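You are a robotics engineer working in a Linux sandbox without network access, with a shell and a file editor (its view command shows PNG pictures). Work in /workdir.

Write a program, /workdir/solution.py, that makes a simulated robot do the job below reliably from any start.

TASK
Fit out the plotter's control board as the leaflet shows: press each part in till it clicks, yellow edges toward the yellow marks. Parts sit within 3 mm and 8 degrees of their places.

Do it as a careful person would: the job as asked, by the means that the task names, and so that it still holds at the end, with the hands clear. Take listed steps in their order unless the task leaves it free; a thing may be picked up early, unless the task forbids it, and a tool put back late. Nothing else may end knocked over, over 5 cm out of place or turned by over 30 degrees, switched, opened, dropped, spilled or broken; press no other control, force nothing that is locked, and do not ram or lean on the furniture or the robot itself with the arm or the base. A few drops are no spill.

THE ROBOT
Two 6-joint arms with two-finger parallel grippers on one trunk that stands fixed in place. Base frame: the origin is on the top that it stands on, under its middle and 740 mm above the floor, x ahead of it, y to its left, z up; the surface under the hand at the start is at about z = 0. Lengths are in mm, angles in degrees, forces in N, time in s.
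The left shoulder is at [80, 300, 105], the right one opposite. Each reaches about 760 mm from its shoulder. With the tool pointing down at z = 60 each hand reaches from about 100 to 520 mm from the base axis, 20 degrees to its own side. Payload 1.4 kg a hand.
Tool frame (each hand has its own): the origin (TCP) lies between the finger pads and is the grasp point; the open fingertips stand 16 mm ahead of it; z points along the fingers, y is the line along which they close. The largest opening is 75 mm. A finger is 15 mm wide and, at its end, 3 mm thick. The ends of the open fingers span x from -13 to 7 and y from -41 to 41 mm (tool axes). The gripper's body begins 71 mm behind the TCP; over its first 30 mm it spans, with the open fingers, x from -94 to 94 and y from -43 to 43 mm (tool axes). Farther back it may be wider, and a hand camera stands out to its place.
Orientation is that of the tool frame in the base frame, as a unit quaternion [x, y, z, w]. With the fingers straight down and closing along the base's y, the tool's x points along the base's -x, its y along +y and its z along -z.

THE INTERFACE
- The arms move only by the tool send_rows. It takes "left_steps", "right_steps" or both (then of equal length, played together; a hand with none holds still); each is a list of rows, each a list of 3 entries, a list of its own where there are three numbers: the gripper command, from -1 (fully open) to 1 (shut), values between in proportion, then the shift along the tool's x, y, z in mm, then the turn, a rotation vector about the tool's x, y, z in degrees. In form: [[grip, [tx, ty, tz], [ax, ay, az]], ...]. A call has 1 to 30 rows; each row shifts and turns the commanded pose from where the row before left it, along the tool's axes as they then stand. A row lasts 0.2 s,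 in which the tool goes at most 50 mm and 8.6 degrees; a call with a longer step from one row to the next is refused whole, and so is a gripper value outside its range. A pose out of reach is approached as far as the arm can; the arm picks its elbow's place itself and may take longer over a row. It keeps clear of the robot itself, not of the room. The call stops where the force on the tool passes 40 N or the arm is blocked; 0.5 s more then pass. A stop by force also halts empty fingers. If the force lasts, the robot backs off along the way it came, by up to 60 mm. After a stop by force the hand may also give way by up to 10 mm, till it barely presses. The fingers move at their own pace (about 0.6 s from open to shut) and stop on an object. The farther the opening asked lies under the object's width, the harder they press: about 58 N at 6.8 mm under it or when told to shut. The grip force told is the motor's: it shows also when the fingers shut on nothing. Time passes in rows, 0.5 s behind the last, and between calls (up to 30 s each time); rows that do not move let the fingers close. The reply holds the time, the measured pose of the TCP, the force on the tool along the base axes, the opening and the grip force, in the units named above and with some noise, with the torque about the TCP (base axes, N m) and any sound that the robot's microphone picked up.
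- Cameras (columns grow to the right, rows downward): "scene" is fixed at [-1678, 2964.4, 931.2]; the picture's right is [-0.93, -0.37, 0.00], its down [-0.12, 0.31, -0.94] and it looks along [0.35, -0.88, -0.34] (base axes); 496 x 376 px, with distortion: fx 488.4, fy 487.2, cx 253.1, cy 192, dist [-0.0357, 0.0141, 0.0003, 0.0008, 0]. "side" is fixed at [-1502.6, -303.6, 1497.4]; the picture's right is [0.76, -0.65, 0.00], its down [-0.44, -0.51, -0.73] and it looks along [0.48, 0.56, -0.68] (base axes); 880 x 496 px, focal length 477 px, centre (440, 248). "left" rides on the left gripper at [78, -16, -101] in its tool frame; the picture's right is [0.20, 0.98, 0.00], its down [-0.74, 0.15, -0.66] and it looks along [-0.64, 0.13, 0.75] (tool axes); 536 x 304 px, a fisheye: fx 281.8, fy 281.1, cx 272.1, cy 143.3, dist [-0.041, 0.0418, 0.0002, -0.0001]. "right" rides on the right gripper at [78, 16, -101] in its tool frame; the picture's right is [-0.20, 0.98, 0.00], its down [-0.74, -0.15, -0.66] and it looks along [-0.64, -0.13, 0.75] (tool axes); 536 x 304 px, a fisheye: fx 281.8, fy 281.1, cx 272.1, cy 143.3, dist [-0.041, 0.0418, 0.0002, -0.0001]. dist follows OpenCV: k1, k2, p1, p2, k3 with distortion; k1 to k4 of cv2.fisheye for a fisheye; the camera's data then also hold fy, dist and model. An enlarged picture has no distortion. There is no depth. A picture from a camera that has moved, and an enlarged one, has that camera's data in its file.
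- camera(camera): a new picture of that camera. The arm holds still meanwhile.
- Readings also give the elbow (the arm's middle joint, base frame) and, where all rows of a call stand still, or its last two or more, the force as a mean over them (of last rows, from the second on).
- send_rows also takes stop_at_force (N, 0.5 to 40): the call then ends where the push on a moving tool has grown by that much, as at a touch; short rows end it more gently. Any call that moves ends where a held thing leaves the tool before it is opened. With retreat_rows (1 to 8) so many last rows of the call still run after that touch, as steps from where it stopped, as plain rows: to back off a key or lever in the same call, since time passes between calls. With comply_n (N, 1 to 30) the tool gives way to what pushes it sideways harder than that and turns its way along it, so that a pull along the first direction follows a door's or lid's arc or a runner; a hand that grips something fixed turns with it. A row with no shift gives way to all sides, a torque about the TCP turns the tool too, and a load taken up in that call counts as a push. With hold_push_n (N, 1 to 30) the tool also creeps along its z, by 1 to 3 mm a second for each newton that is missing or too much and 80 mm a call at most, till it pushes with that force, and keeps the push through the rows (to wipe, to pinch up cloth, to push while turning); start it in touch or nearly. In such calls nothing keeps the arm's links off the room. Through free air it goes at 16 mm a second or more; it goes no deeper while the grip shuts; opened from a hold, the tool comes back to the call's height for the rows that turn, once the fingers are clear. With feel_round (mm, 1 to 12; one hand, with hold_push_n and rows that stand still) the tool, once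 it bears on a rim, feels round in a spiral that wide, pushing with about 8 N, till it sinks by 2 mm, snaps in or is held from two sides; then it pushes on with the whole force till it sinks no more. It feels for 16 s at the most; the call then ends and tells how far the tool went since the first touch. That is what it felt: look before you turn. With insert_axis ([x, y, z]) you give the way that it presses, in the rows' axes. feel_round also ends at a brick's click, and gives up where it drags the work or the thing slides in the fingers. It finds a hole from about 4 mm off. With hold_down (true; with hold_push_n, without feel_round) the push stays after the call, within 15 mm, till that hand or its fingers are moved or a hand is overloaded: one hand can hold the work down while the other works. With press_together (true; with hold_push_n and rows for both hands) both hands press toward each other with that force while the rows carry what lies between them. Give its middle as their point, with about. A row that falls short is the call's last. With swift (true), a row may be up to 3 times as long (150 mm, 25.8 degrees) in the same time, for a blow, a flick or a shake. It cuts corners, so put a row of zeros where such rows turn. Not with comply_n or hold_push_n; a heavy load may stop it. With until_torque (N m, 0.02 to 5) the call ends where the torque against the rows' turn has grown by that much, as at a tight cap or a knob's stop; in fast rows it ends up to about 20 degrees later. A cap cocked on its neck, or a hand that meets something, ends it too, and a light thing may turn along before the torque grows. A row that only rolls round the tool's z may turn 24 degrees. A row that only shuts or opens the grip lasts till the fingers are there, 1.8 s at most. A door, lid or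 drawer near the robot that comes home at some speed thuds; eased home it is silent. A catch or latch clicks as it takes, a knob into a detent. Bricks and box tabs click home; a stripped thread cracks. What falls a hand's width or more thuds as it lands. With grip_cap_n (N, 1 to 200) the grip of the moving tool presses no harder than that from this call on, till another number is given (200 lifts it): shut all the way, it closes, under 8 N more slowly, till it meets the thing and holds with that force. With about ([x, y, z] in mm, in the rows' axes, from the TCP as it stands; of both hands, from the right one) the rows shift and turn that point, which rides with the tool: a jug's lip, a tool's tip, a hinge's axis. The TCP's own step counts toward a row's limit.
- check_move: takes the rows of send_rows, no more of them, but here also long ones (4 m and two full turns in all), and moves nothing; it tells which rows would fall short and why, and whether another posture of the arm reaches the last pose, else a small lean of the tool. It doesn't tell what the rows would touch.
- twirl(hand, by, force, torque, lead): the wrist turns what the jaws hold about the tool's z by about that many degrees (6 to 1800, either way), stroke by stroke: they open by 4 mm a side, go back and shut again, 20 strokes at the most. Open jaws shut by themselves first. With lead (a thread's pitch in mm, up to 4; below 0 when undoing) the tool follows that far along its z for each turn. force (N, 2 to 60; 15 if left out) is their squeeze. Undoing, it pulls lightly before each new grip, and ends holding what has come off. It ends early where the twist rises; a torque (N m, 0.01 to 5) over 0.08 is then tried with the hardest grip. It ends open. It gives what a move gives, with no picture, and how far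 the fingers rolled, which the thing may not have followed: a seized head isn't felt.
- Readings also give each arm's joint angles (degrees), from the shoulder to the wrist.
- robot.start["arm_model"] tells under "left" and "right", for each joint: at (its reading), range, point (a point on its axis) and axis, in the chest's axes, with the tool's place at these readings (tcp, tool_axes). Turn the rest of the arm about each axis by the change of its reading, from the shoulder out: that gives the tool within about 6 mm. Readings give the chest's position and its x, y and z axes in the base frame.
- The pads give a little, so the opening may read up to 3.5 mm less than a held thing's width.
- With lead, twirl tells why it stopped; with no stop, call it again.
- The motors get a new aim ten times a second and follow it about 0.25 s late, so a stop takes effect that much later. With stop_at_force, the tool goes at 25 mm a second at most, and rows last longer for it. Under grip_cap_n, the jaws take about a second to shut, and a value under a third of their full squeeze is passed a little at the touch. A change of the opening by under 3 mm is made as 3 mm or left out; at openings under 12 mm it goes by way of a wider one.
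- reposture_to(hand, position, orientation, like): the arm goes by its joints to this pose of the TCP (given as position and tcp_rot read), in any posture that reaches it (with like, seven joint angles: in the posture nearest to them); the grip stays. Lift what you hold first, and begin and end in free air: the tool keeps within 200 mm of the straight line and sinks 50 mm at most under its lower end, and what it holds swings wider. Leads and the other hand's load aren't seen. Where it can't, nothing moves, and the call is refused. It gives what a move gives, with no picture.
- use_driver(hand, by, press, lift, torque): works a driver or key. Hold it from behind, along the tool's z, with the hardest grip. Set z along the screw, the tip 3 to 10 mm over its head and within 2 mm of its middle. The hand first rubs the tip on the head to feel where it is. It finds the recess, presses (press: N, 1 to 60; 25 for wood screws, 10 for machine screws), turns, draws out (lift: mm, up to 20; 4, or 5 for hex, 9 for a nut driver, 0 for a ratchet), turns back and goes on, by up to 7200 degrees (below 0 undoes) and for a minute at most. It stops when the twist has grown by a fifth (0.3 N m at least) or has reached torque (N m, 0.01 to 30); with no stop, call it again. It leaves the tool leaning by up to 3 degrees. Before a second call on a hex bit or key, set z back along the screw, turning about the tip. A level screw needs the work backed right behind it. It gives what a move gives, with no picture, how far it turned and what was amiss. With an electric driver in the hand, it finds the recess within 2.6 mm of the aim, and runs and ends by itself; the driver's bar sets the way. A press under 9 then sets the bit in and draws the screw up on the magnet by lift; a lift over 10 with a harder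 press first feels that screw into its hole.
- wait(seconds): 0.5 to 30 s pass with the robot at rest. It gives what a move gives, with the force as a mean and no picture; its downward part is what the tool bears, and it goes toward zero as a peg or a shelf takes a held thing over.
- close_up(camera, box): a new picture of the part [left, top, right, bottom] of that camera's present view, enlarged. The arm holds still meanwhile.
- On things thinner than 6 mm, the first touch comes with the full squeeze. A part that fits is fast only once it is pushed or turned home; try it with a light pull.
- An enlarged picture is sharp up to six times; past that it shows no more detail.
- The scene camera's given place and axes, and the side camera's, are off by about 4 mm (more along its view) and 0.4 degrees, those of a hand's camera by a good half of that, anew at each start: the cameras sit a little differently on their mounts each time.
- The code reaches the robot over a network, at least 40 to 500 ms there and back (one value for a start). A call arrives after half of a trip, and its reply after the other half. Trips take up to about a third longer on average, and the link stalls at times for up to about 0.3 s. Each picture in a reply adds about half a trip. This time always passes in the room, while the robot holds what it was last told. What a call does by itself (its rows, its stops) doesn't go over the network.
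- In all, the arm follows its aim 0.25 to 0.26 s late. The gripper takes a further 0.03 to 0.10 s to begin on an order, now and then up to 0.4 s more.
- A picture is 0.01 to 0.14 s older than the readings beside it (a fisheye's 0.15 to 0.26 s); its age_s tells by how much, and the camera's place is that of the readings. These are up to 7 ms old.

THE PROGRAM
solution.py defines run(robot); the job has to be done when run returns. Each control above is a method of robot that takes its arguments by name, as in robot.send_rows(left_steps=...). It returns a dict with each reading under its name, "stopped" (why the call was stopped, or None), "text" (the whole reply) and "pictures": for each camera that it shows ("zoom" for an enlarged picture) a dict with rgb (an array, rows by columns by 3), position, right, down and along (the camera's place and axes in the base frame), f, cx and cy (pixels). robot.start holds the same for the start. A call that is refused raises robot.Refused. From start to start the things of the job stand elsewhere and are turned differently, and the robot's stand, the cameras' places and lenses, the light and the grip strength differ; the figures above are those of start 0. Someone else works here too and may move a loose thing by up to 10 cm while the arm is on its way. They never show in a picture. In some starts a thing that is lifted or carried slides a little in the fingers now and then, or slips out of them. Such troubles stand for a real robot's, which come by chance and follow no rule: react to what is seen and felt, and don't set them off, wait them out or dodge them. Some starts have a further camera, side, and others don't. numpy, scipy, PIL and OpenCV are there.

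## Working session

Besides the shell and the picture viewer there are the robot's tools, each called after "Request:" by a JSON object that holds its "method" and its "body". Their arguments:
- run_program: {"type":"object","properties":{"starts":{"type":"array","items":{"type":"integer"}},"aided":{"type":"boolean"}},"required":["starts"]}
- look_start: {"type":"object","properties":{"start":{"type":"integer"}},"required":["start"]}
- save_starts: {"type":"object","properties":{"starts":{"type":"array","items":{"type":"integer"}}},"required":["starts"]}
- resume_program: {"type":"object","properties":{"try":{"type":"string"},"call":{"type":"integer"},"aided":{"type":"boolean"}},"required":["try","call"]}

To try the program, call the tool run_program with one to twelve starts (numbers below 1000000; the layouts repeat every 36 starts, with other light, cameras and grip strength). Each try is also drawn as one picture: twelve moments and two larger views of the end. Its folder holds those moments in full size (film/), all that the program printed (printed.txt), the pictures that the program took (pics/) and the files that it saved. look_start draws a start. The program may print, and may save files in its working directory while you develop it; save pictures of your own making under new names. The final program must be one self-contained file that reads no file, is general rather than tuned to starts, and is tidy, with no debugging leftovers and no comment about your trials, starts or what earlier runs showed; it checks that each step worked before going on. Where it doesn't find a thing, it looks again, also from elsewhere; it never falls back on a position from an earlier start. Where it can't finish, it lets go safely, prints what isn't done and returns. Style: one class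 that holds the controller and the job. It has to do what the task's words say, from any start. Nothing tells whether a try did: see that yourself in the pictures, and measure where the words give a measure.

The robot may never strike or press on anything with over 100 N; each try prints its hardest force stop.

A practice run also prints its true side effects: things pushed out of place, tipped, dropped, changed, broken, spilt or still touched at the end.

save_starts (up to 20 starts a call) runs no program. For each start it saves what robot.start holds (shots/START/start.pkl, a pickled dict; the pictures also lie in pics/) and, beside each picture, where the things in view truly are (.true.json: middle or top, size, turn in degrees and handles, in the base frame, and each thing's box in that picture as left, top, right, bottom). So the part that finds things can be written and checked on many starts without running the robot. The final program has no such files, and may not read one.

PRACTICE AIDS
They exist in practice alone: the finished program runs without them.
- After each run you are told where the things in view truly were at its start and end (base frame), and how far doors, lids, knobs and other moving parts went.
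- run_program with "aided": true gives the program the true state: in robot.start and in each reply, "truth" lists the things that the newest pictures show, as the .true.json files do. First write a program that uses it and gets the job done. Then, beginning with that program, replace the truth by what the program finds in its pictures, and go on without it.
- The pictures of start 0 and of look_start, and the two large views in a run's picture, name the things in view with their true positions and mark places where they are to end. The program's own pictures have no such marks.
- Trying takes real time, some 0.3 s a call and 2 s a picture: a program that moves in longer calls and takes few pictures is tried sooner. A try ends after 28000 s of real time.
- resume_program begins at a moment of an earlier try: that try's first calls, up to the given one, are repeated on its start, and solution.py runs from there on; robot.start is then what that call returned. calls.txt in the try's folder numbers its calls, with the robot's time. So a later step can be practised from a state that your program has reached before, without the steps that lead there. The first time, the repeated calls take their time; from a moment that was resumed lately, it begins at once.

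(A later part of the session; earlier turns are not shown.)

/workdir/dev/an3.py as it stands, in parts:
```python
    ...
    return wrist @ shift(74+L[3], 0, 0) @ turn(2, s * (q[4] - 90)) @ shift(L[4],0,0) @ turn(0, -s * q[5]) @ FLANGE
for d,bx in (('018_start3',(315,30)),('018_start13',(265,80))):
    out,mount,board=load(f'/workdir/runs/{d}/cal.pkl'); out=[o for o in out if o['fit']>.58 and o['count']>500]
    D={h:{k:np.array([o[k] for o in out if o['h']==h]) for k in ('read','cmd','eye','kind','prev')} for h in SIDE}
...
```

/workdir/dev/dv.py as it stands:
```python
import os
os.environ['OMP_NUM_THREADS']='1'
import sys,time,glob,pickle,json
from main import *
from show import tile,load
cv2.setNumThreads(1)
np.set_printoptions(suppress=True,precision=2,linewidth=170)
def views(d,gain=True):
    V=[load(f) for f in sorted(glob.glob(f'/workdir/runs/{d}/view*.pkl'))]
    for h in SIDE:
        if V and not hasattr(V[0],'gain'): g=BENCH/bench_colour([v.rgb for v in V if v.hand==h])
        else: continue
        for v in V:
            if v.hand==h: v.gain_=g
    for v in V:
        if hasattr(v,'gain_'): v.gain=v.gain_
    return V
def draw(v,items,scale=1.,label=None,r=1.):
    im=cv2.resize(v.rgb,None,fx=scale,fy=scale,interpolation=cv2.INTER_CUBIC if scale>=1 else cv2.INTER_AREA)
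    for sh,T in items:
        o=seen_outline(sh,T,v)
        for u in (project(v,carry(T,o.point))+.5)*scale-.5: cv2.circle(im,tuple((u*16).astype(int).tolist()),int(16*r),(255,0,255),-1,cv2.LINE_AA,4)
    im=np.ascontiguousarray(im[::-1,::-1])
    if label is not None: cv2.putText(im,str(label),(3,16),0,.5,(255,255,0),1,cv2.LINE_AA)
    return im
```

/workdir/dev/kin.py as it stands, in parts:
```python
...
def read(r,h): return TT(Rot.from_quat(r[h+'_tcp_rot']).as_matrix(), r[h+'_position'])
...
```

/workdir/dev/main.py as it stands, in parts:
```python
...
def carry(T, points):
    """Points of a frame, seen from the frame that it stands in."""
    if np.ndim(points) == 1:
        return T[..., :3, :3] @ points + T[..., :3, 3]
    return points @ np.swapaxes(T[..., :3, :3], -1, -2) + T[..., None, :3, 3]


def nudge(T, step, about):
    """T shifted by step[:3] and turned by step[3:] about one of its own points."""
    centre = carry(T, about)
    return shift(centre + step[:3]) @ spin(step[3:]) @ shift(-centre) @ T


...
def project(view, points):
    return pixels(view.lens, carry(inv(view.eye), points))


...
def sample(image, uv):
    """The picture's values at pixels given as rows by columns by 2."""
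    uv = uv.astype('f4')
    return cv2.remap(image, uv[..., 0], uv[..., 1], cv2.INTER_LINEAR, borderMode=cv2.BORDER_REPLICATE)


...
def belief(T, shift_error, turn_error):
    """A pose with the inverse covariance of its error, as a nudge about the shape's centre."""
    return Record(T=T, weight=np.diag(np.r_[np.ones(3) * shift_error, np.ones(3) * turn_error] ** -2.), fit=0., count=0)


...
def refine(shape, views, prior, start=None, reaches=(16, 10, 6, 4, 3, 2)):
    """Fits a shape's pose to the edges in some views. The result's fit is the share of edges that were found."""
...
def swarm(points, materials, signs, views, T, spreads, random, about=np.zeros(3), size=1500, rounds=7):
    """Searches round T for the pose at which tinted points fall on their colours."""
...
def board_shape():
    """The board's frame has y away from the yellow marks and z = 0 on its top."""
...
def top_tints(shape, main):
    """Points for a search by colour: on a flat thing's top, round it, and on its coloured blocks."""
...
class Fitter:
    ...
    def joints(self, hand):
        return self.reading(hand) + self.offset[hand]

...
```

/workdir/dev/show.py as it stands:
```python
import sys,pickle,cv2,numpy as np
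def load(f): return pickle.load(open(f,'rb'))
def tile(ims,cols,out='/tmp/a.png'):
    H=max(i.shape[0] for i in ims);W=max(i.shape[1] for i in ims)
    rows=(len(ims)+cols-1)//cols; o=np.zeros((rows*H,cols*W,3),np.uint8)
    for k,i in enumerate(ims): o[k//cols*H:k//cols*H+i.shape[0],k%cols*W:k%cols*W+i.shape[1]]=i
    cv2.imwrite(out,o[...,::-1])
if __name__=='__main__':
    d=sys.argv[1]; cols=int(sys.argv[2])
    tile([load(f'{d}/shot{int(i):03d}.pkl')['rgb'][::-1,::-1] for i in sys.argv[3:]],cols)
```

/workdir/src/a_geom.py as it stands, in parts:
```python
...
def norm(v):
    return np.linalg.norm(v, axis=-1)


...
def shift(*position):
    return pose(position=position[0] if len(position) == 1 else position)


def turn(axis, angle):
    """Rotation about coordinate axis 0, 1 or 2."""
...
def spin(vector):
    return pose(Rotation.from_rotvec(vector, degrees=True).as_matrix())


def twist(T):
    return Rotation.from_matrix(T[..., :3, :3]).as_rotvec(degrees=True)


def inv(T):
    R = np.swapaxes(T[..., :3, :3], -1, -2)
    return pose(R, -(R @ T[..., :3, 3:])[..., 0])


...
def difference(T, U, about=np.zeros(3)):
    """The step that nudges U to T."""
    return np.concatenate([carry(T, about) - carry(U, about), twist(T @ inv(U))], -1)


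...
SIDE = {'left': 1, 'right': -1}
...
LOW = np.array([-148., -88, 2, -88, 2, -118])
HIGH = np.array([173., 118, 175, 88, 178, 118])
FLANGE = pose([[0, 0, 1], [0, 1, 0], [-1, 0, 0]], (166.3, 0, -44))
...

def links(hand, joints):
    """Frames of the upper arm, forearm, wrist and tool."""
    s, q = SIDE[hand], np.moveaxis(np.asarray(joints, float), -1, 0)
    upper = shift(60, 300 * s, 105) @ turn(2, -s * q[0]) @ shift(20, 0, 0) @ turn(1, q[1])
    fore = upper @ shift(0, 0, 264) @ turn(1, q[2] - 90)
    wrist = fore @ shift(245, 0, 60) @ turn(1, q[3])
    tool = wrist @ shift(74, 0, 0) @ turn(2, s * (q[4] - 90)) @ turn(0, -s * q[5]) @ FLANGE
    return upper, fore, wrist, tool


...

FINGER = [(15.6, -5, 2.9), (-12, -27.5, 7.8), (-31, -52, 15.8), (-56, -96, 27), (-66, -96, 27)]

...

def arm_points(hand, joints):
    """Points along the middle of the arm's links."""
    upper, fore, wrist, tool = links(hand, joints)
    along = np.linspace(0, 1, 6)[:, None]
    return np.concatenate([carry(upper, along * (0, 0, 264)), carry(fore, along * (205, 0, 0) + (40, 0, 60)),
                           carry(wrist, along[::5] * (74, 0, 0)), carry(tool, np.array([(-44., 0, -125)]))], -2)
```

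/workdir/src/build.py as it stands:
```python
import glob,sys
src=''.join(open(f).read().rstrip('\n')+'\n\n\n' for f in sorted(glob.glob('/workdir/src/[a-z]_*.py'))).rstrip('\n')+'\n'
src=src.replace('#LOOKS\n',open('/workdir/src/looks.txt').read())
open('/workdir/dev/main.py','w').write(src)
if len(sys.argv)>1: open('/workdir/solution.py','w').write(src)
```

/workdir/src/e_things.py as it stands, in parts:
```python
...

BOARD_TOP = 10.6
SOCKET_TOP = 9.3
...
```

View /tmp/a.png

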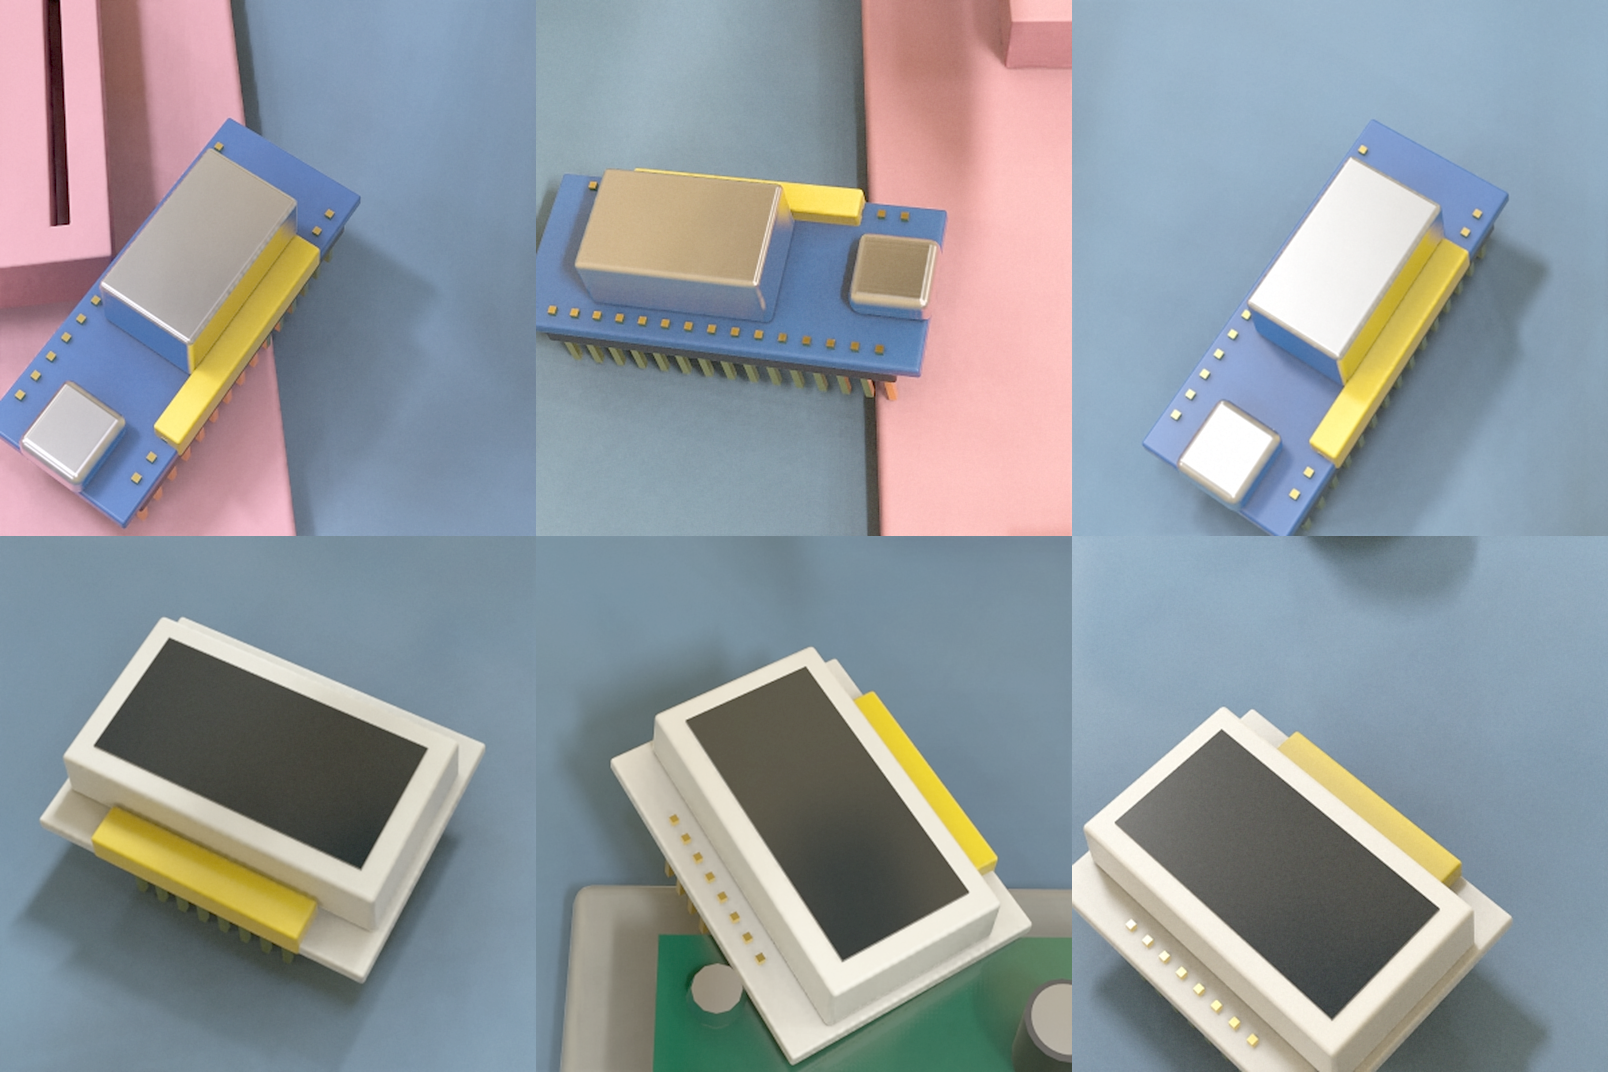

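```bash
cd /workdir && python3 - <<'E'
g=open('src/a_geom.py').read()
a=g.index('def links(hand'); b=g.index('FINGER = [(15.6')
g=g[:a]+'''def arm_model(hand, errors=np.zeros(14)):
    """An arm with given errors: its joints' offsets, the give of three joints under load, and its base's shift and tilt."""
    return Record(hand=hand, side=SIDE[hand], errors=errors,
                  base=shift(errors[9:12] + (60, 300 * SIDE[hand], 105)) @ spin([*errors[12:], 0]))


def misreading(arm, joints):
    """How far the joints truly stand from their readings."""
    lean, fore, pitch = np.moveaxis(np.radians(np.cumsum(joints[..., 1:4], -1) - (0, 107, 90)), -1, 0)
    loads = np.cumsum([1.3 * np.cos(pitch), 4.3 * np.cos(fore), 7.1 * np.sin(lean)], 0)[::-1]
    return arm.errors[:6] + np.moveaxis(loads, 0, -1) * arm.errors[6:9] @ np.eye(6)[1:4]


def links(arm, joints):
    """Frames of the upper arm, forearm, wrist and tool."""
    s, q = arm.side, np.moveaxis(joints + misreading(arm, joints), -1, 0)
    upper = arm.base @ turn(2, -s * q[0]) @ shift(20, 0, 0) @ turn(1, q[1])
    fore = upper @ shift(0, 0, 264) @ turn(1, q[2] - 90)
    wrist = fore @ shift(245, 0, 60) @ turn(1, q[3])
    tool = wrist @ shift(74, 0, 0) @ turn(2, s * (q[4] - 90)) @ turn(0, -s * q[5]) @ FLANGE
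    return upper, fore, wrist, tool


def forward(arm, joints):
    return links(arm, joints)[3]


def backward(arm, T):
    """Joint readings for tool poses; NaN where the arm is too short."""
    s, flange = arm.side, inv(arm.base) @ T @ inv(FLANGE)
    x, y, z = np.moveaxis(flange[..., :3, 3], -1, 0)
    heading = np.degrees(np.arctan2(y, x))
    M = turn(2, -heading) @ flange
    yaw = np.degrees(np.arcsin(np.clip(M[..., 1, 0], -1, 1)))
    pitch = np.arctan2(-M[..., 2, 0], M[..., 0, 0])
    pitch += 2 * np.pi * (pitch < -1.75)
    roll = np.degrees(np.arctan2(-M[..., 1, 2], M[..., 1, 1]))
    r, z = np.hypot(x, y) - 20 - 74 * np.cos(pitch), z + 74 * np.sin(pitch)
    cosine = (264 ** 2 + r * r + z * z - 245 ** 2 - 60 ** 2) / (2 * 264 * np.hypot(r, z))
    lean = np.arctan2(r, z) - np.arccos(np.where(np.abs(cosine) > 1, np.nan, cosine))
    fore = np.arctan2(264 * np.cos(lean) - z, r - 264 * np.sin(lean)) + np.arctan2(60, 245)
    lean, fore, pitch = np.degrees([lean, fore, pitch])
    true = np.stack([-s * heading, lean, fore - lean + 90, pitch - fore, 90 + s * yaw, -s * roll], -1)
    return true - misreading(arm, true - misreading(arm, true - arm.errors[:6]))


def slack(arm, joints):
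    """How far the joints are from their limits; negative out of reach."""
    error = misreading(arm, joints)
    return np.nan_to_num(np.minimum(joints + np.minimum(error, 0) - LOW, HIGH - joints - np.maximum(error, 0)).min(-1), nan=-99)


def jacobian(arm, joints):
    """Tool shift and turn for one degree of each joint."""
    return difference(forward(arm, joints + .01 * np.eye(6)), forward(arm, joints)).T / .01


def paced(arm, start, goal, speed):
    """Rows along a straight line of joint angles, none longer than speed."""
    tools = forward(arm, np.linspace(start, goal, 21))
    steps = inv(tools[:-1]) @ tools[1:]
    count = int(20 * max(norm(steps[:, :3, 3]).max() / speed, norm(twist(steps)).max() / 8)) + 1
    return np.linspace(start, goal, count + 1)[1:]


'''+g[b:]
g=g.replace('def arm_points(hand, joints):','def arm_points(arm, joints):').replace('upper, fore, wrist, tool = links(hand, joints)','upper, fore, wrist, tool = links(arm, joints)')
open('src/a_geom.py','w').write(g)
s=open('src/e_things.py').read().replace('BOARD_TOP = 10.6','BOARD_TOP = 16.6'); open('src/e_things.py','w').write(s)
E
python3 src/build.py; cd dev; cat > an4.py <<'E'
from dv import *
sets=[]
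for d in sorted(glob.glob('/workdir/runs/016_*/final.pkl')):
    board,offset,mount,things,sight=load(d); H=[t for t in things if t['name']=='parts holder']
    for h in SIDE: sets.append((d[18:-10],h,np.array([s[1] for s in sight if s[0]==h]),np.array([s[2] for s in sight if s[0]==h]),mount[h],np.round(board[:2,3]),[t['centre'][:2] for t in H]))
for d in ('018_start3','018_start13'):
    out,mount,board=load(f'/workdir/runs/{d}/cal.pkl'); out=[o for o in out if o['fit']>.58 and o['count']>500]
    for h in SIDE: sets.append((d,h,np.array([o['read'] for o in out if o['h']==h]),np.array([o['eye'] for o in out if o['h']==h]),mount[h],np.round(board[:2,3]),[]))
MEAN=np.r_[np.zeros(6),.03,.3,.5,np.zeros(5)]; SD=np.r_[[3]*6,.05,.25,.6,30,30,4,.6,.6]
for dz in (0,-3):
 for d,h,q,eye,m,b,H in sets:
    def res(p,full=False):
        e=difference(forward(arm_model(h,p),q)@shift(0,0,dz)@m@inv(eye),shift(*b,BOARD_TOP)@turn(2,-90))
        return e if full else np.r_[(e/np.repeat([.9,.2],3)).ravel(),(p-MEAN)/SD]
    r=least_squares(res,MEAN,loss='soft_l1',f_scale=2); p=r.x; R=res(p,True)
    print(d[-7:],h[0],len(q),'cost %.0f'%r.cost,np.sqrt((R**2).mean(0)).round(1)[:3],p[:6].round(1),p[6:9],'board',(b-p[9:11]).round(),'z %.1f'%p[11],p[12:].round(1),H if h=='left' and dz==0 else '')
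E
python3 an4.py
```

```text
start11 l 4 cost 13 [1.2 1.  1.5] [-0.6  0.2 -0.1  2.1 -1.1  0.9] [0.03 0.1  0.67] board [316.  31.] z -3.3 [ 0.6 -0.7] [[315.0, -240.0], [357.0, 287.0]]
start11 r 4 cost 7 [0.4 1.  0.3] [ 0.3 -0.4 -0.6 -0.3  1.1 -3.2] [0.07 0.18 0.17] board [326.  28.] z -1.2 [-0.3 -0.3] 
start12 l 4 cost 3 [0.2 0.5 0.4] [-0.3  0.1 -0.3  0.3 -0.9 -1.2] [0.04 0.14 0.47] board [322. 130.] z -1.4 [ 0.2 -0.7] [[209.0, 410.0], [350.0, -163.0]]
start12 r 4 cost 11 [0.3 1.  0.2] [-0.1  1.  -3.5 -2.8  0.5  2.8] [0.08 0.2  0.95] board [348. 133.] z -5.2 [-0.6 -1. ] 
start13 l 4 cost 13 [1.7 0.8 0.9] [-0.2 -0.9  0.3  1.4 -1.   1.7] [0.01 0.01 0.13] board [270.  79.] z -3.9 [ 0.3 -0. ] [[265.0, 350.0], [322.0, -175.0]]
start13 r 4 cost 4 [0.1 0.4 0.7] [-0.2 -0.2 -1.5  0.7 -1.6  0.7] [0.05 0.28 0.38] board [272.  85.] z -4.1 [-0.5 -0.5] 
start14 l 4 cost 7 [0.3 1.3 0.2] [-0.5 -0.3 -1.8 -1.  -3.  -2.6] [0.09 0.23 0.64] board [329. -72.] z -1.6 [ 0.5 -0.2] [[278.0, 235.0], [289.0, -387.0]]
start14 r 4 cost 6 [0.2 0.3 0.9] [ 0.5  0.3 -0.5 -0.7  2.  -0.2] [0.03 0.05 0.3 ] board [329. -72.] z -2.6 [-0.1 -0.6] 
start15 l 4 cost 9 [1.3 1.  0.3] [-0.2  0.2 -0.1 -0.  -0.4 -2.5] [0.07 0.06 0.17] board [323. 130.] z -0.8 [ 0.2 -0.6] [[294.0, -144.0], [211.0, 387.0]]
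start15 r 4 cost 9 [1.1 1.  0.5] [-0.8 -0.1 -2.4 -2.3 -2.4  1. ] [0.07 0.26 0.36] board [339. 135.] z -2.0 [-0.5 -0.1] 
start17 l 4 cost 6 [0.6 0.3 0.3] [-0.2  0.8 -1.3  3.9 -1.4 -0.1] [0.03 0.19 0.14] board [311. -24.] z -5.4 [ 0.2 -0.8] [[315.0, 250.0], [315.0, -290.0]]
start17 r 4 cost 8 [0.5 0.7 0.5] [-0.3  0.4  0.5 -1.6 -0.5 -0.9] [0.05 0.18 0.47] board [326. -19.] z -0.2 [ 0.1 -1.2] 
start18 l 4 cost 3 [0.  0.3 0.3] [ 0.3  0.5 -1.7  0.6  1.2 -1.2] [0.03 0.27 0.3 ] board [324. -69.] z -3.2 [ 0.3 -0.7] [[315.0, -340.0], [315.0, 200.0]]
start18 r 4 cost 8 [0.7 1.  0.3] [-1.1 -0.2 -1.8  2.1 -2.1 -0.9] [0.04 0.28 0.06] board [320. -69.] z -4.7 [-0.2  0.1] 
_start3 l 48 cost 71 [0.9 0.9 0.5] [-0.1  0.3 -0.8  0.5  0.3 -2.6] [0.03 0.26 0.16] board [322.  33.] z -2.9 [ 0.3 -0.8] []
_start3 r 48 cost 104 [1.  0.9 0.5] [ 0.1 -0.7 -1.1 -2.5 -0.1  5.1] [0.05 0.32 0.19] board [334.  36.] z 2.3 [-0.6  0. ] 
start13 l 48 cost 138 [1.1 1.4 0.6] [-0.5 -0.1 -2.9  2.3 -0.6  1.3] [0.02 0.41 0.68] board [271.  80.] z -7.9 [-0.1  0. ] []
start13 r 48 cost 67 [1.  0.6 0.3] [-0.3  0.5 -0.1  0.5 -1.8  0.8] [ 0.03 -0.05  0.45] board [273.  86.] z -2.3 [-0.6 -0.8] 
start11 l 4 cost 13 [0.8 1.5 1.1] [-0.5 -0.2  0.7  2.  -1.1  1. ] [0.05 0.05 0.59] board [313.  33.] z -4.6 [ 0.6 -0.8] 
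start11 r 4 cost 7 [0.3 1.  0.1] [ 0.3 -0.5 -0.  -0.1  1.1 -3.2] [0.07 0.09 0.02] board [325.  26.] z -4.1 [-0.2 -0.4] 
start12 l 4 cost 5 [0.4 0.5 0.6] [-0.3 -0.2  0.4  0.1 -0.9 -1.1] [0.06 0.1  0.47] board [320. 132.] z -2.5 [ 0.2 -0.8] 
start12 r 4 cost 16 [0.7 1.3 0.3] [-0.1  0.7 -3.2 -2.4  0.6  2.8] [0.09 0.14 0.78] board [347. 131.] z -9.4 [-0.6 -1. ] 
start13 l 4 cost 13 [1.3 1.4 0.7] [-0.2 -1.   1.1  0.9 -1.   1.6] [ 0.02 -0.02  0.19] board [268.  81.] z -3.6 [ 0.3 -0.1] 
start13 r 4 cost 7 [0.4 0.9 0.7] [-0.2 -0.5 -0.7  0.7 -1.5  0.6] [0.05 0.22 0.25] board [271.  81.] z -5.6 [-0.3 -0.5] 
start14 l 4 cost 11 [0.8 1.4 0.6] [-0.5 -0.8 -1.3 -0.8 -3.  -2.6] [0.11 0.17 0.49] board [327. -70.] z -5.2 [ 0.4 -0.2] 
start14 r 4 cost 6 [0.1 0.5 0.6] [ 0.5 -0.1  0.5 -0.8  2.  -0.2] [ 0.04 -0.07  0.36] board [327. -74.] z -4.2 [-0.1 -0.6] 
start15 l 4 cost 12 [1.5 1.2 0.5] [-0.2  0.1  0.4 -0.2 -0.5 -2.5] [0.08 0.02 0.09] board [321. 131.] z -2.1 [ 0.3 -0.7] 
start15 r 4 cost 9 [1.  0.9 0.2] [-0.9 -0.1 -2.3 -2.1 -2.4  0.9] [0.06 0.21 0.19] board [338. 134.] z -5.5 [-0.5 -0.2] 
start17 l 4 cost 9 [0.5 0.8 0.6] [-0.2  0.6 -0.6  4.  -1.4 -0. ] [0.02 0.05 0.06] board [310. -22.] z -8.3 [ 0.1 -0.9] 
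start17 r 4 cost 8 [0.3 0.7 0.4] [-0.3  0.1  0.9 -1.6 -0.5 -0.9] [0.06 0.18 0.33] board [324. -22.] z -2.1 [ 0.1 -1.3] 
start18 l 4 cost 5 [0.2 0.7 0.4] [ 0.4  0.1 -0.9  0.7  1.2 -1.1] [0.05 0.16 0.13] board [322. -67.] z -5.6 [ 0.3 -0.7] 
start18 r 4 cost 10 [1.  1.  0.7] [-1.1 -0.4 -0.9  2.  -2.2 -0.9] [0.05 0.17 0.07] board [318. -71.] z -6.3 [-0.2 -0. ] 
_start3 l 48 cost 72 [0.9 0.8 0.4] [-0.2 -0.2 -0.8  0.5  0.3 -2.7] [0.07 0.34 0.08] board [320.  35.] z -5.0 [ 0.2 -0.8] 
_start3 r 48 cost 97 [0.9 0.8 0.6] [ 0.1 -0.8 -0.1 -2.3 -0.2  5.2] [0.06 0.14 0.15] board [332.  35.] z -1.0 [-0.6 -0.2] 
start13 l 48 cost 146 [1.2 1.3 0.8] [-0.4 -0.5 -1.7  2.  -0.7  1.5] [0.05 0.3  0.73] board [269.  81.] z -8.9 [-0.1 -0.1] 
start13 r 48 cost 67 [1.  0.7 0.3] [-0.3 -0.3  0.1  0.5 -1.8  0.7] [0.08 0.04 0.27] board [272.  83.] z -4.8 [-0.6 -0.8] 
```

```bash
cd /workdir/dev && cat > an5.py <<'E'
from an2 import *
for d in ('018_start3','018_start13'):
    out,mount,board=load(f'/workdir/runs/{d}/cal.pkl')
    for h in SIDE:
        o=[x for x in out if x['h']==h and x['kind']=='back']
        lag=np.array([x['cmd']-x['read'] for x in o]); dirn=np.sign([x['read']-x['prev'] for x in o])
        lag=lag.reshape(-1,2,6); dirn=dirn.reshape(-1,2,6)
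        half=((lag*dirn).sum(1))/2; mid=lag.mean(1); q=np.array([x['read'] for x in o])[::2]
        di=np.array([x['cmd']-x['read'] for x in out if x['h']==h and x['kind']=='dither'])
        print(d,h,'half',half.mean(0),half.std(0),'mid',mid.mean(0),mid.std(0),'dither-mid',(di-mid).std(0))
        if h=='left':
            a=np.radians(np.cumsum(q[:,1:4],1)-(0,107,90)); L=np.cumsum([1.3*np.cos(a[:,2]),4.3*np.cos(a[:,1]),7.1*np.sin(a[:,0])],0)[::-1].T
            for j in range(3): i=np.argsort(L[:,j]); print('  load',L[i,j].round(1),'\n  half',half[i,j+1],'\n  mid ',mid[i,j+1])
E
sed -i 's/^def levers.*/def levers(hand,q):\n    return None/' an2.py; python3 an5.py
```

```text
018_start3 left half [0.23 0.38 0.4  0.3  0.33 0.27] [0.07 0.18 0.15 0.1  0.12 0.07] mid [-0.11  0.24 -0.65 -0.25 -0.14 -0.07] [0.59 0.31 0.38 0.44 0.21 0.88] dither-mid [0.13 0.11 0.2  0.31 0.1  0.26]
  load [2.1 2.2 2.2 2.2 2.6 2.8 3.5 3.6 3.9 5.6 5.9 6. ] 
  half [0.07 0.41 0.05 0.39 0.4  0.3  0.47 0.52 0.38 0.69 0.39 0.56] 
  mid  [ 0.22 -0.44 -0.26  0.39  0.26  0.59  0.63  0.48  0.55  0.11  0.18  0.23]
  load [4.1 4.3 4.3 4.3 4.4 4.4 4.5 4.6 4.6 4.6 4.7 4.8] 
  half [0.22 0.68 0.44 0.55 0.28 0.21 0.3  0.27 0.42 0.6  0.37 0.52] 
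  mid  [ 0.11 -0.47 -1.18 -0.81 -0.67 -0.98  0.03 -0.72 -0.63 -0.92 -1.02 -0.5 ]
  load [-0.2  0.   0.2  0.2  0.2  0.2  0.3  0.3  0.4  0.4  0.5  0.6] 
  half [0.21 0.45 0.08 0.32 0.24 0.25 0.3  0.31 0.44 0.28 0.31 0.41] 
  mid  [-1.02  0.1   0.23 -0.44 -0.38 -0.69 -0.1   0.1  -0.05 -0.99  0.35 -0.07]
018_start3 right half [0.22 0.52 0.32 0.3  0.33 0.28] [0.07 0.21 0.16 0.23 0.08 0.12] mid [-0.18 -0.03 -0.25  0.3  -0.11 -0.15] [0.12 0.13 0.19 0.16 0.11 0.13] dither-mid [0.13 0.18 0.18 0.22 0.13 0.23]
018_start13 left half [0.16 0.3  0.37 0.27 0.41 0.37] [0.08 0.19 0.12 0.06 0.08 0.16] mid [ 0.15  0.1  -0.4  -0.04  0.04  0.23] [0.35 0.42 0.35 0.23 0.09 0.44] dither-mid [0.16 0.19 0.2  0.18 0.09 0.21]
  load [1.3 1.3 1.7 2.4 2.9 3.4 3.7 4.  4.1 5.4 5.5 6.2] 
  half [ 0.22 -0.01  0.14  0.45  0.17  0.07  0.3   0.32  0.37  0.35  0.62  0.62] 
  mid  [-0.42 -0.88  0.25 -0.03  0.06  0.15  0.42 -0.24  0.5   0.39  0.51  0.52]
  load [4.2 4.2 4.2 4.3 4.3 4.3 4.3 4.3 4.4 4.4 4.5 4.5] 
  half [0.49 0.53 0.31 0.27 0.31 0.46 0.23 0.25 0.49 0.17 0.45 0.52] 
  mid  [-0.81 -0.41  0.19 -0.43  0.09 -0.64 -0.36 -0.07 -0.87 -0.22 -0.92 -0.35]
  load [-0.1 -0.1 -0.  -0.   0.   0.1  0.1  0.1  0.2  0.2  0.4  0.4] 
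  half [0.33 0.18 0.27 0.18 0.37 0.27 0.22 0.34 0.26 0.24 0.35 0.26] 
  mid  [ 0.05 -0.1   0.05 -0.5  -0.39  0.02  0.01  0.12  0.4  -0.23 -0.01  0.09]
018_start13 right half [0.16 0.62 0.34 0.3  0.38 0.25] [0.05 0.15 0.18 0.16 0.1  0.09] mid [-0.11 -0.17  0.22 -0.02 -0.09 -0.1 ] [0.13 0.29 0.35 0.36 0.14 0.24] dither-mid [0.1  0.18 0.21 0.23 0.15 0.22]
```

```bash
cd /workdir/dev && cat > an5.py <<'E'
from dv import *
def moves(d):
    f=open(f'/workdir/runs/{d}/moves.pkl','rb'); out=[]
    try:
        while 1: out.append(pickle.load(f))
    except EOFError: return out
if __name__=='__main__':
  for d in ('018_start3',):
    out,mount,board=load(f'/workdir/runs/{d}/cal.pkl')
    for h in SIDE:
        o=[x for x in out if x['h']==h and x['kind']=='back']; A=arm_model(h)
        for a,b in zip(o[::2],o[1::2]):
            print(h[0],a['cmd'].round(),'mid',a['cmd']-(a['read']+b['read'])/2,'tool',difference(forward(A,a['cmd']),forward(A,(a['read']+b['read'])/2)).round(1))
  m=moves('018_start3'); print(m[60][1],m[60][3]['text'])
E
python3 an5.py
```

```text
l [ 14.  10. 103.  65.  48.  37.] mid [ 0.17  0.11 -0.47  0.1  -0.    0.22] tool [ 1.  -1.2  1.5 -0.  -0.1 -0. ]
l [ 28.  -7.  93.  80.  78. -81.] mid [-0.27  0.63 -0.81  0.1  -0.32 -0.2 ] tool [ 2.9 -1.1  1.2 -0.3  0.   0. ]
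l [ 60.  -8. 106.  64. 108. -71.] mid [-0.5   0.48 -0.92 -0.05 -0.28 -0.59] tool [ 3.4 -2.2  2.4 -0.3 -0.1 -0.1]
l [ 89. -17. 116.  73. 135. -69.] mid [-0.84  0.39 -0.98 -0.44 -0.09 -1.15] tool [ 3.  -3.   3.4 -0.2 -0.   0. ]
l [ 50.  -5. 106.  59.  94. 108.] mid [ 0.13  0.55 -1.02  0.35 -0.01  0.26] tool [ 1.4 -2.8  2.7 -0.2 -0.   0.1]
l [ 23.  13. 102.  59.  61.  72.] mid [ 0.38  0.18 -0.67  0.23  0.04  0.37] tool [ 0.6 -2.7  2.  -0.  -0.1 -0.1]
l [  91.  -20.  142.   38.  145. -107.] mid [-0.95  0.22 -0.72 -0.99 -0.68 -1.55] tool [ 2.8 -4.   2.3 -0.2  0.3 -0.1]
l [ 37.  13.  97.  58.  73. -23.] mid [-0.09  0.23 -0.63 -0.1  -0.2   0.12] tool [ 2.6 -2.1  1.7 -0.5 -0.2  0.2]
l [  5. -19. 114.  73.  46.  36.] mid [ 0.7  -0.26  0.03 -0.69  0.03  1.09] tool [ 0.2 -2.7  1.1 -0.1 -0.1  0.1]
l [ 44. -17. 115.  56.  85.  38.] mid [ 0.1   0.26 -0.5  -0.07  0.07  0.07] tool [ 1.4 -1.8  1.8 -0.2 -0.2 -0. ]
l [-10. -16. 119.  83.  38.   4.] mid [ 0.87 -0.44  0.11 -1.02 -0.01  1.6 ] tool [ 0.7 -2.7  0.4  0.1 -0.1  0.1]
l [ 80. -12. 103.  79. 127. -66.] mid [-0.96  0.59 -1.18 -0.38 -0.2  -1.1 ] tool [ 4.2 -3.1  3.2 -0.3  0.   0.1]
r [  46.  -19.  117.   52.   89. -100.] mid [-0.28 -0.05  0.1   0.28 -0.11 -0.34] tool [-0.1 -1.8 -0.9 -0.3  0.2  0.1]
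r [ 29.  -1. 117.  40.  59.  95.] mid [-0.12 -0.09 -0.04  0.03 -0.09  0.02] tool [ 0.5 -0.4  0.9  0.1 -0.  -0.1]
r [ 53.  34.  61.  82.  90. -51.] mid [-0.08  0.17 -0.57  0.42 -0.01 -0.1 ] tool [ 0.6 -0.1  1.3 -0.   0.   0. ]
r [  2. -42. 162.  18.  28.  63.] mid [-0.35  0.14 -0.06  0.07 -0.27 -0.16] tool [ 0.6 -0.7  0.4  0.2  0.  -0.1]
r [ 44. -11. 113.  47.  79. 101.] mid [-0.08 -0.19 -0.41  0.36 -0.02  0.01] tool [ 0.3 -0.3  3.   0.2 -0.1 -0.1]
r [39.  5. 84. 77. 73.  7.] mid [-0.29  0.01 -0.44  0.47 -0.21 -0.23] tool [ 0.4 -1.1  2.   0.1  0.1 -0. ]
r [ 30.  -8. 119.  41.  61.  89.] mid [-0.34 -0.19 -0.11  0.15 -0.15 -0.24] tool [ 1.  -1.3  1.6  0.2 -0.2 -0.1]
r [ 25.  19.  86.  69.  53. 100.] mid [-0.1  -0.09 -0.34  0.3   0.01 -0.09] tool [ 0.5 -0.5  2.1  0.1 -0.2 -0. ]
r [ 34.   7. 108.  43.  62.  -2.] mid [-0.33 -0.18 -0.13  0.47 -0.34 -0.38] tool [ 0.1 -1.6  1.6  0.2  0.1  0.1]
r [ 26.   6. 124.  25.  52.  86.] mid [-0.12 -0.07 -0.25  0.28  0.   -0.23] tool [ 0.8 -0.4  1.3  0.  -0.2  0. ]
r [ 66.  31.  74.  75. 109. -87.] mid [-0.12 -0.05 -0.41  0.56 -0.03 -0.01] tool [ 0.4 -1.   2.1 -0.1  0.1 -0.1]
r [51. 36. 58. 83. 90.  7.] mid [-0.01  0.21 -0.3   0.16 -0.12 -0.03] tool [ 0.1  0.5 -0.1  0.   0.1  0. ]
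send_rows time: 157.6
left_position: [310.0, 70.0, 94.6]
left_tcp_rot: [0.506, 0.843, -0.159, 0.089]
left_force: [0.4, 0.1, 0.8]
left_ft_torque: [0.02, -0.01, -0.02]
left_width: 75.1
left_gripper_force: 0.0
left_joint angles: [37.1, 12.1, 0.0, 97.9, 57.5, 73.0, -22.9]
left_elbow: [120.1, 254.0, 362.8]
right_position: [241.1, -291.6, 228.6]
right_tcp_rot: [-0.071, 0.967, -0.002, 0.245]
right_force: [0.7, -0.6, 0.5]
right_ft_torque: [-0.01, -0.03, -0.02]
right_width: 75.1
right_gripper_force: 0.0
right_joint angles: [3.8, -30.1, 0.0, 103.5, 78.2, 90.0, -4.6]
right_elbow: [-51.8, -307.0, 334.0]
left joints allow a turn about the tool's z of: [90.0, -150.0]
chest position: [-0.3, -0.1, 105.0]
chest axes: [[1.0, 0.0, 0.0], [0.0, 1.0, 0.0], [0.0, 0.0, 1.0]]
```

```bash
cd /workdir/dev && cat > an6.py <<'E'
from an5 import *
for d in ('018_start3','018_start13'):
    out,mount,board=load(f'/workdir/runs/{d}/cal.pkl')
    for h in SIDE:
        o=[x for x in out if x['h']==h]; A=arm_model(h)
        read=np.array([x['read'] for x in o]); cmd=forward(A,np.array([x['cmd'] for x in o]))
        tau=np.array([(jacobian(A,x['read'])*np.repeat([1e-3*57.296,1],3)[:,None]).T@np.r_[x['F'],x['Tq']] for x in o])
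        def lag(x): return backward(A,nudge(np.eye(4),x,np.array([300,0,100.]))@cmd)-read
        def res(x): return (lag(x[:6])+tau*x[6:12]).ravel()
        x=least_squares(res,np.r_[np.zeros(6),np.ones(6)],loss='soft_l1',f_scale=.2).x; R=res(x).reshape(-1,6)
        L=lag(x[:6]); b=np.array([x['kind']=='back' for x in o]); sg=np.sign([x['read']-x['prev'] for x in o])
        print(d,h,'D',x[:6],'deg/Nm',x[6:],'res',R.std(0),R.mean(0),'lag',(L*sg)[b].mean(0),(L*sg)[b].std(0))
E
python3 an6.py
```

```text
018_start3 left D [-2.78  2.72 -1.47  0.26 -0.06 -0.17] deg/Nm [ 0.11  0.25  0.49 -0.29  0.64  0.62] res [0.28 0.38 0.37 0.32 0.35 0.41] [ 0.   -0.18  0.02  0.07  0.06 -0.23] lag [0.23 0.38 0.4  0.3  0.33 0.27] [0.23 0.37 0.32 0.21 0.25 0.36]
018_start3 right D [-0.75  0.68 -1.2  -0.05 -0.02  0.09] deg/Nm [ 0.25  0.23  0.33 -0.14  0.5   1.52] res [0.22 0.49 0.33 0.39 0.31 0.28] [-0.    0.04  0.03  0.01 -0.03 -0.08] lag [0.22 0.52 0.32 0.3  0.33 0.28] [0.12 0.24 0.25 0.3  0.13 0.18]
018_start13 left D [-1.35  1.64 -1.24  0.09  0.12 -0.09] deg/Nm [ 0.34 -0.41  0.49  0.35  1.18  2.54] res [0.23 0.39 0.37 0.3  0.32 0.38] [-0.01 -0.06  0.04  0.07 -0.01 -0.09] lag [0.16 0.3  0.37 0.27 0.41 0.37] [0.21 0.33 0.25 0.22 0.11 0.28]
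018_start13 right D [-0.04  0.43 -0.53 -0.19  0.12 -0.12] deg/Nm [ 0.34  0.54  0.3  -0.01  0.74  0.41] res [0.19 0.54 0.35 0.37 0.36 0.29] [-0.01  0.07  0.03  0.06 -0.02  0.15] lag [0.16 0.62 0.34 0.3  0.38 0.25] [0.14 0.26 0.33 0.31 0.17 0.24]
```

```bash
cd /workdir/dev && cat > t7.py <<'E'
from dv import *
def rect(v,T,z,xr,yr,s):
    g=np.stack([*np.meshgrid(np.arange(*xr,1/s),np.arange(yr[1],yr[0],-1/s))],-1); P=np.concatenate([g,np.full(g.shape[:2]+(1,),z)],-1)
    im=sample(v.rgb,project(v,carry(T,P))); im=(255*(im/255)**.7).astype('u1')
    for x in range(-200,201,20):
        if xr[0]<x<xr[1]: cv2.line(im,(int((x-xr[0])*s),0),(int((x-xr[0])*s),999),(255,255,255) if x%100==0 else (200,120,200),1)
        if yr[0]<x<yr[1]: cv2.line(im,(0,int((yr[1]-x)*s)),(1999,int((yr[1]-x)*s)),(255,255,255) if x%100==0 else (200,120,200),1)
    return im
if __name__=='__main__':
  ims=[];B=board_shape()
  for d in ('016_start12','016_start18'):
    board=load(f'/workdir/runs/{d}/final.pkl')[0]
    for v in views(d):
        if v.tag=='board':
            T=swarm(*top_tints(B,M.pcb),[v],board,(5,5,4,.7,.7,.7),np.random.default_rng(0))[0]; r=refine(B,[v],belief(T,30,10),reaches=(8,6,4,3,2,2)); print(r.fit,carry(inv(r.T),v.eye[:3,3]))
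            ims.append(rect(v,r.T,-11.6 if len(ims)%2==0 else 0,(-155,155),(-105,105),2.5))
  tile(ims,2)
E
python3 t7.py
```

```text
0.5101731697479923 [-33.74 -57.83 249.85]
0.8293518856639089 [ 147.98 -125.25  206.49]
0.8660201534536635 [-143.45  -13.26  241.66]
0.8494306904448682 [177.78  28.19 219.84]
```

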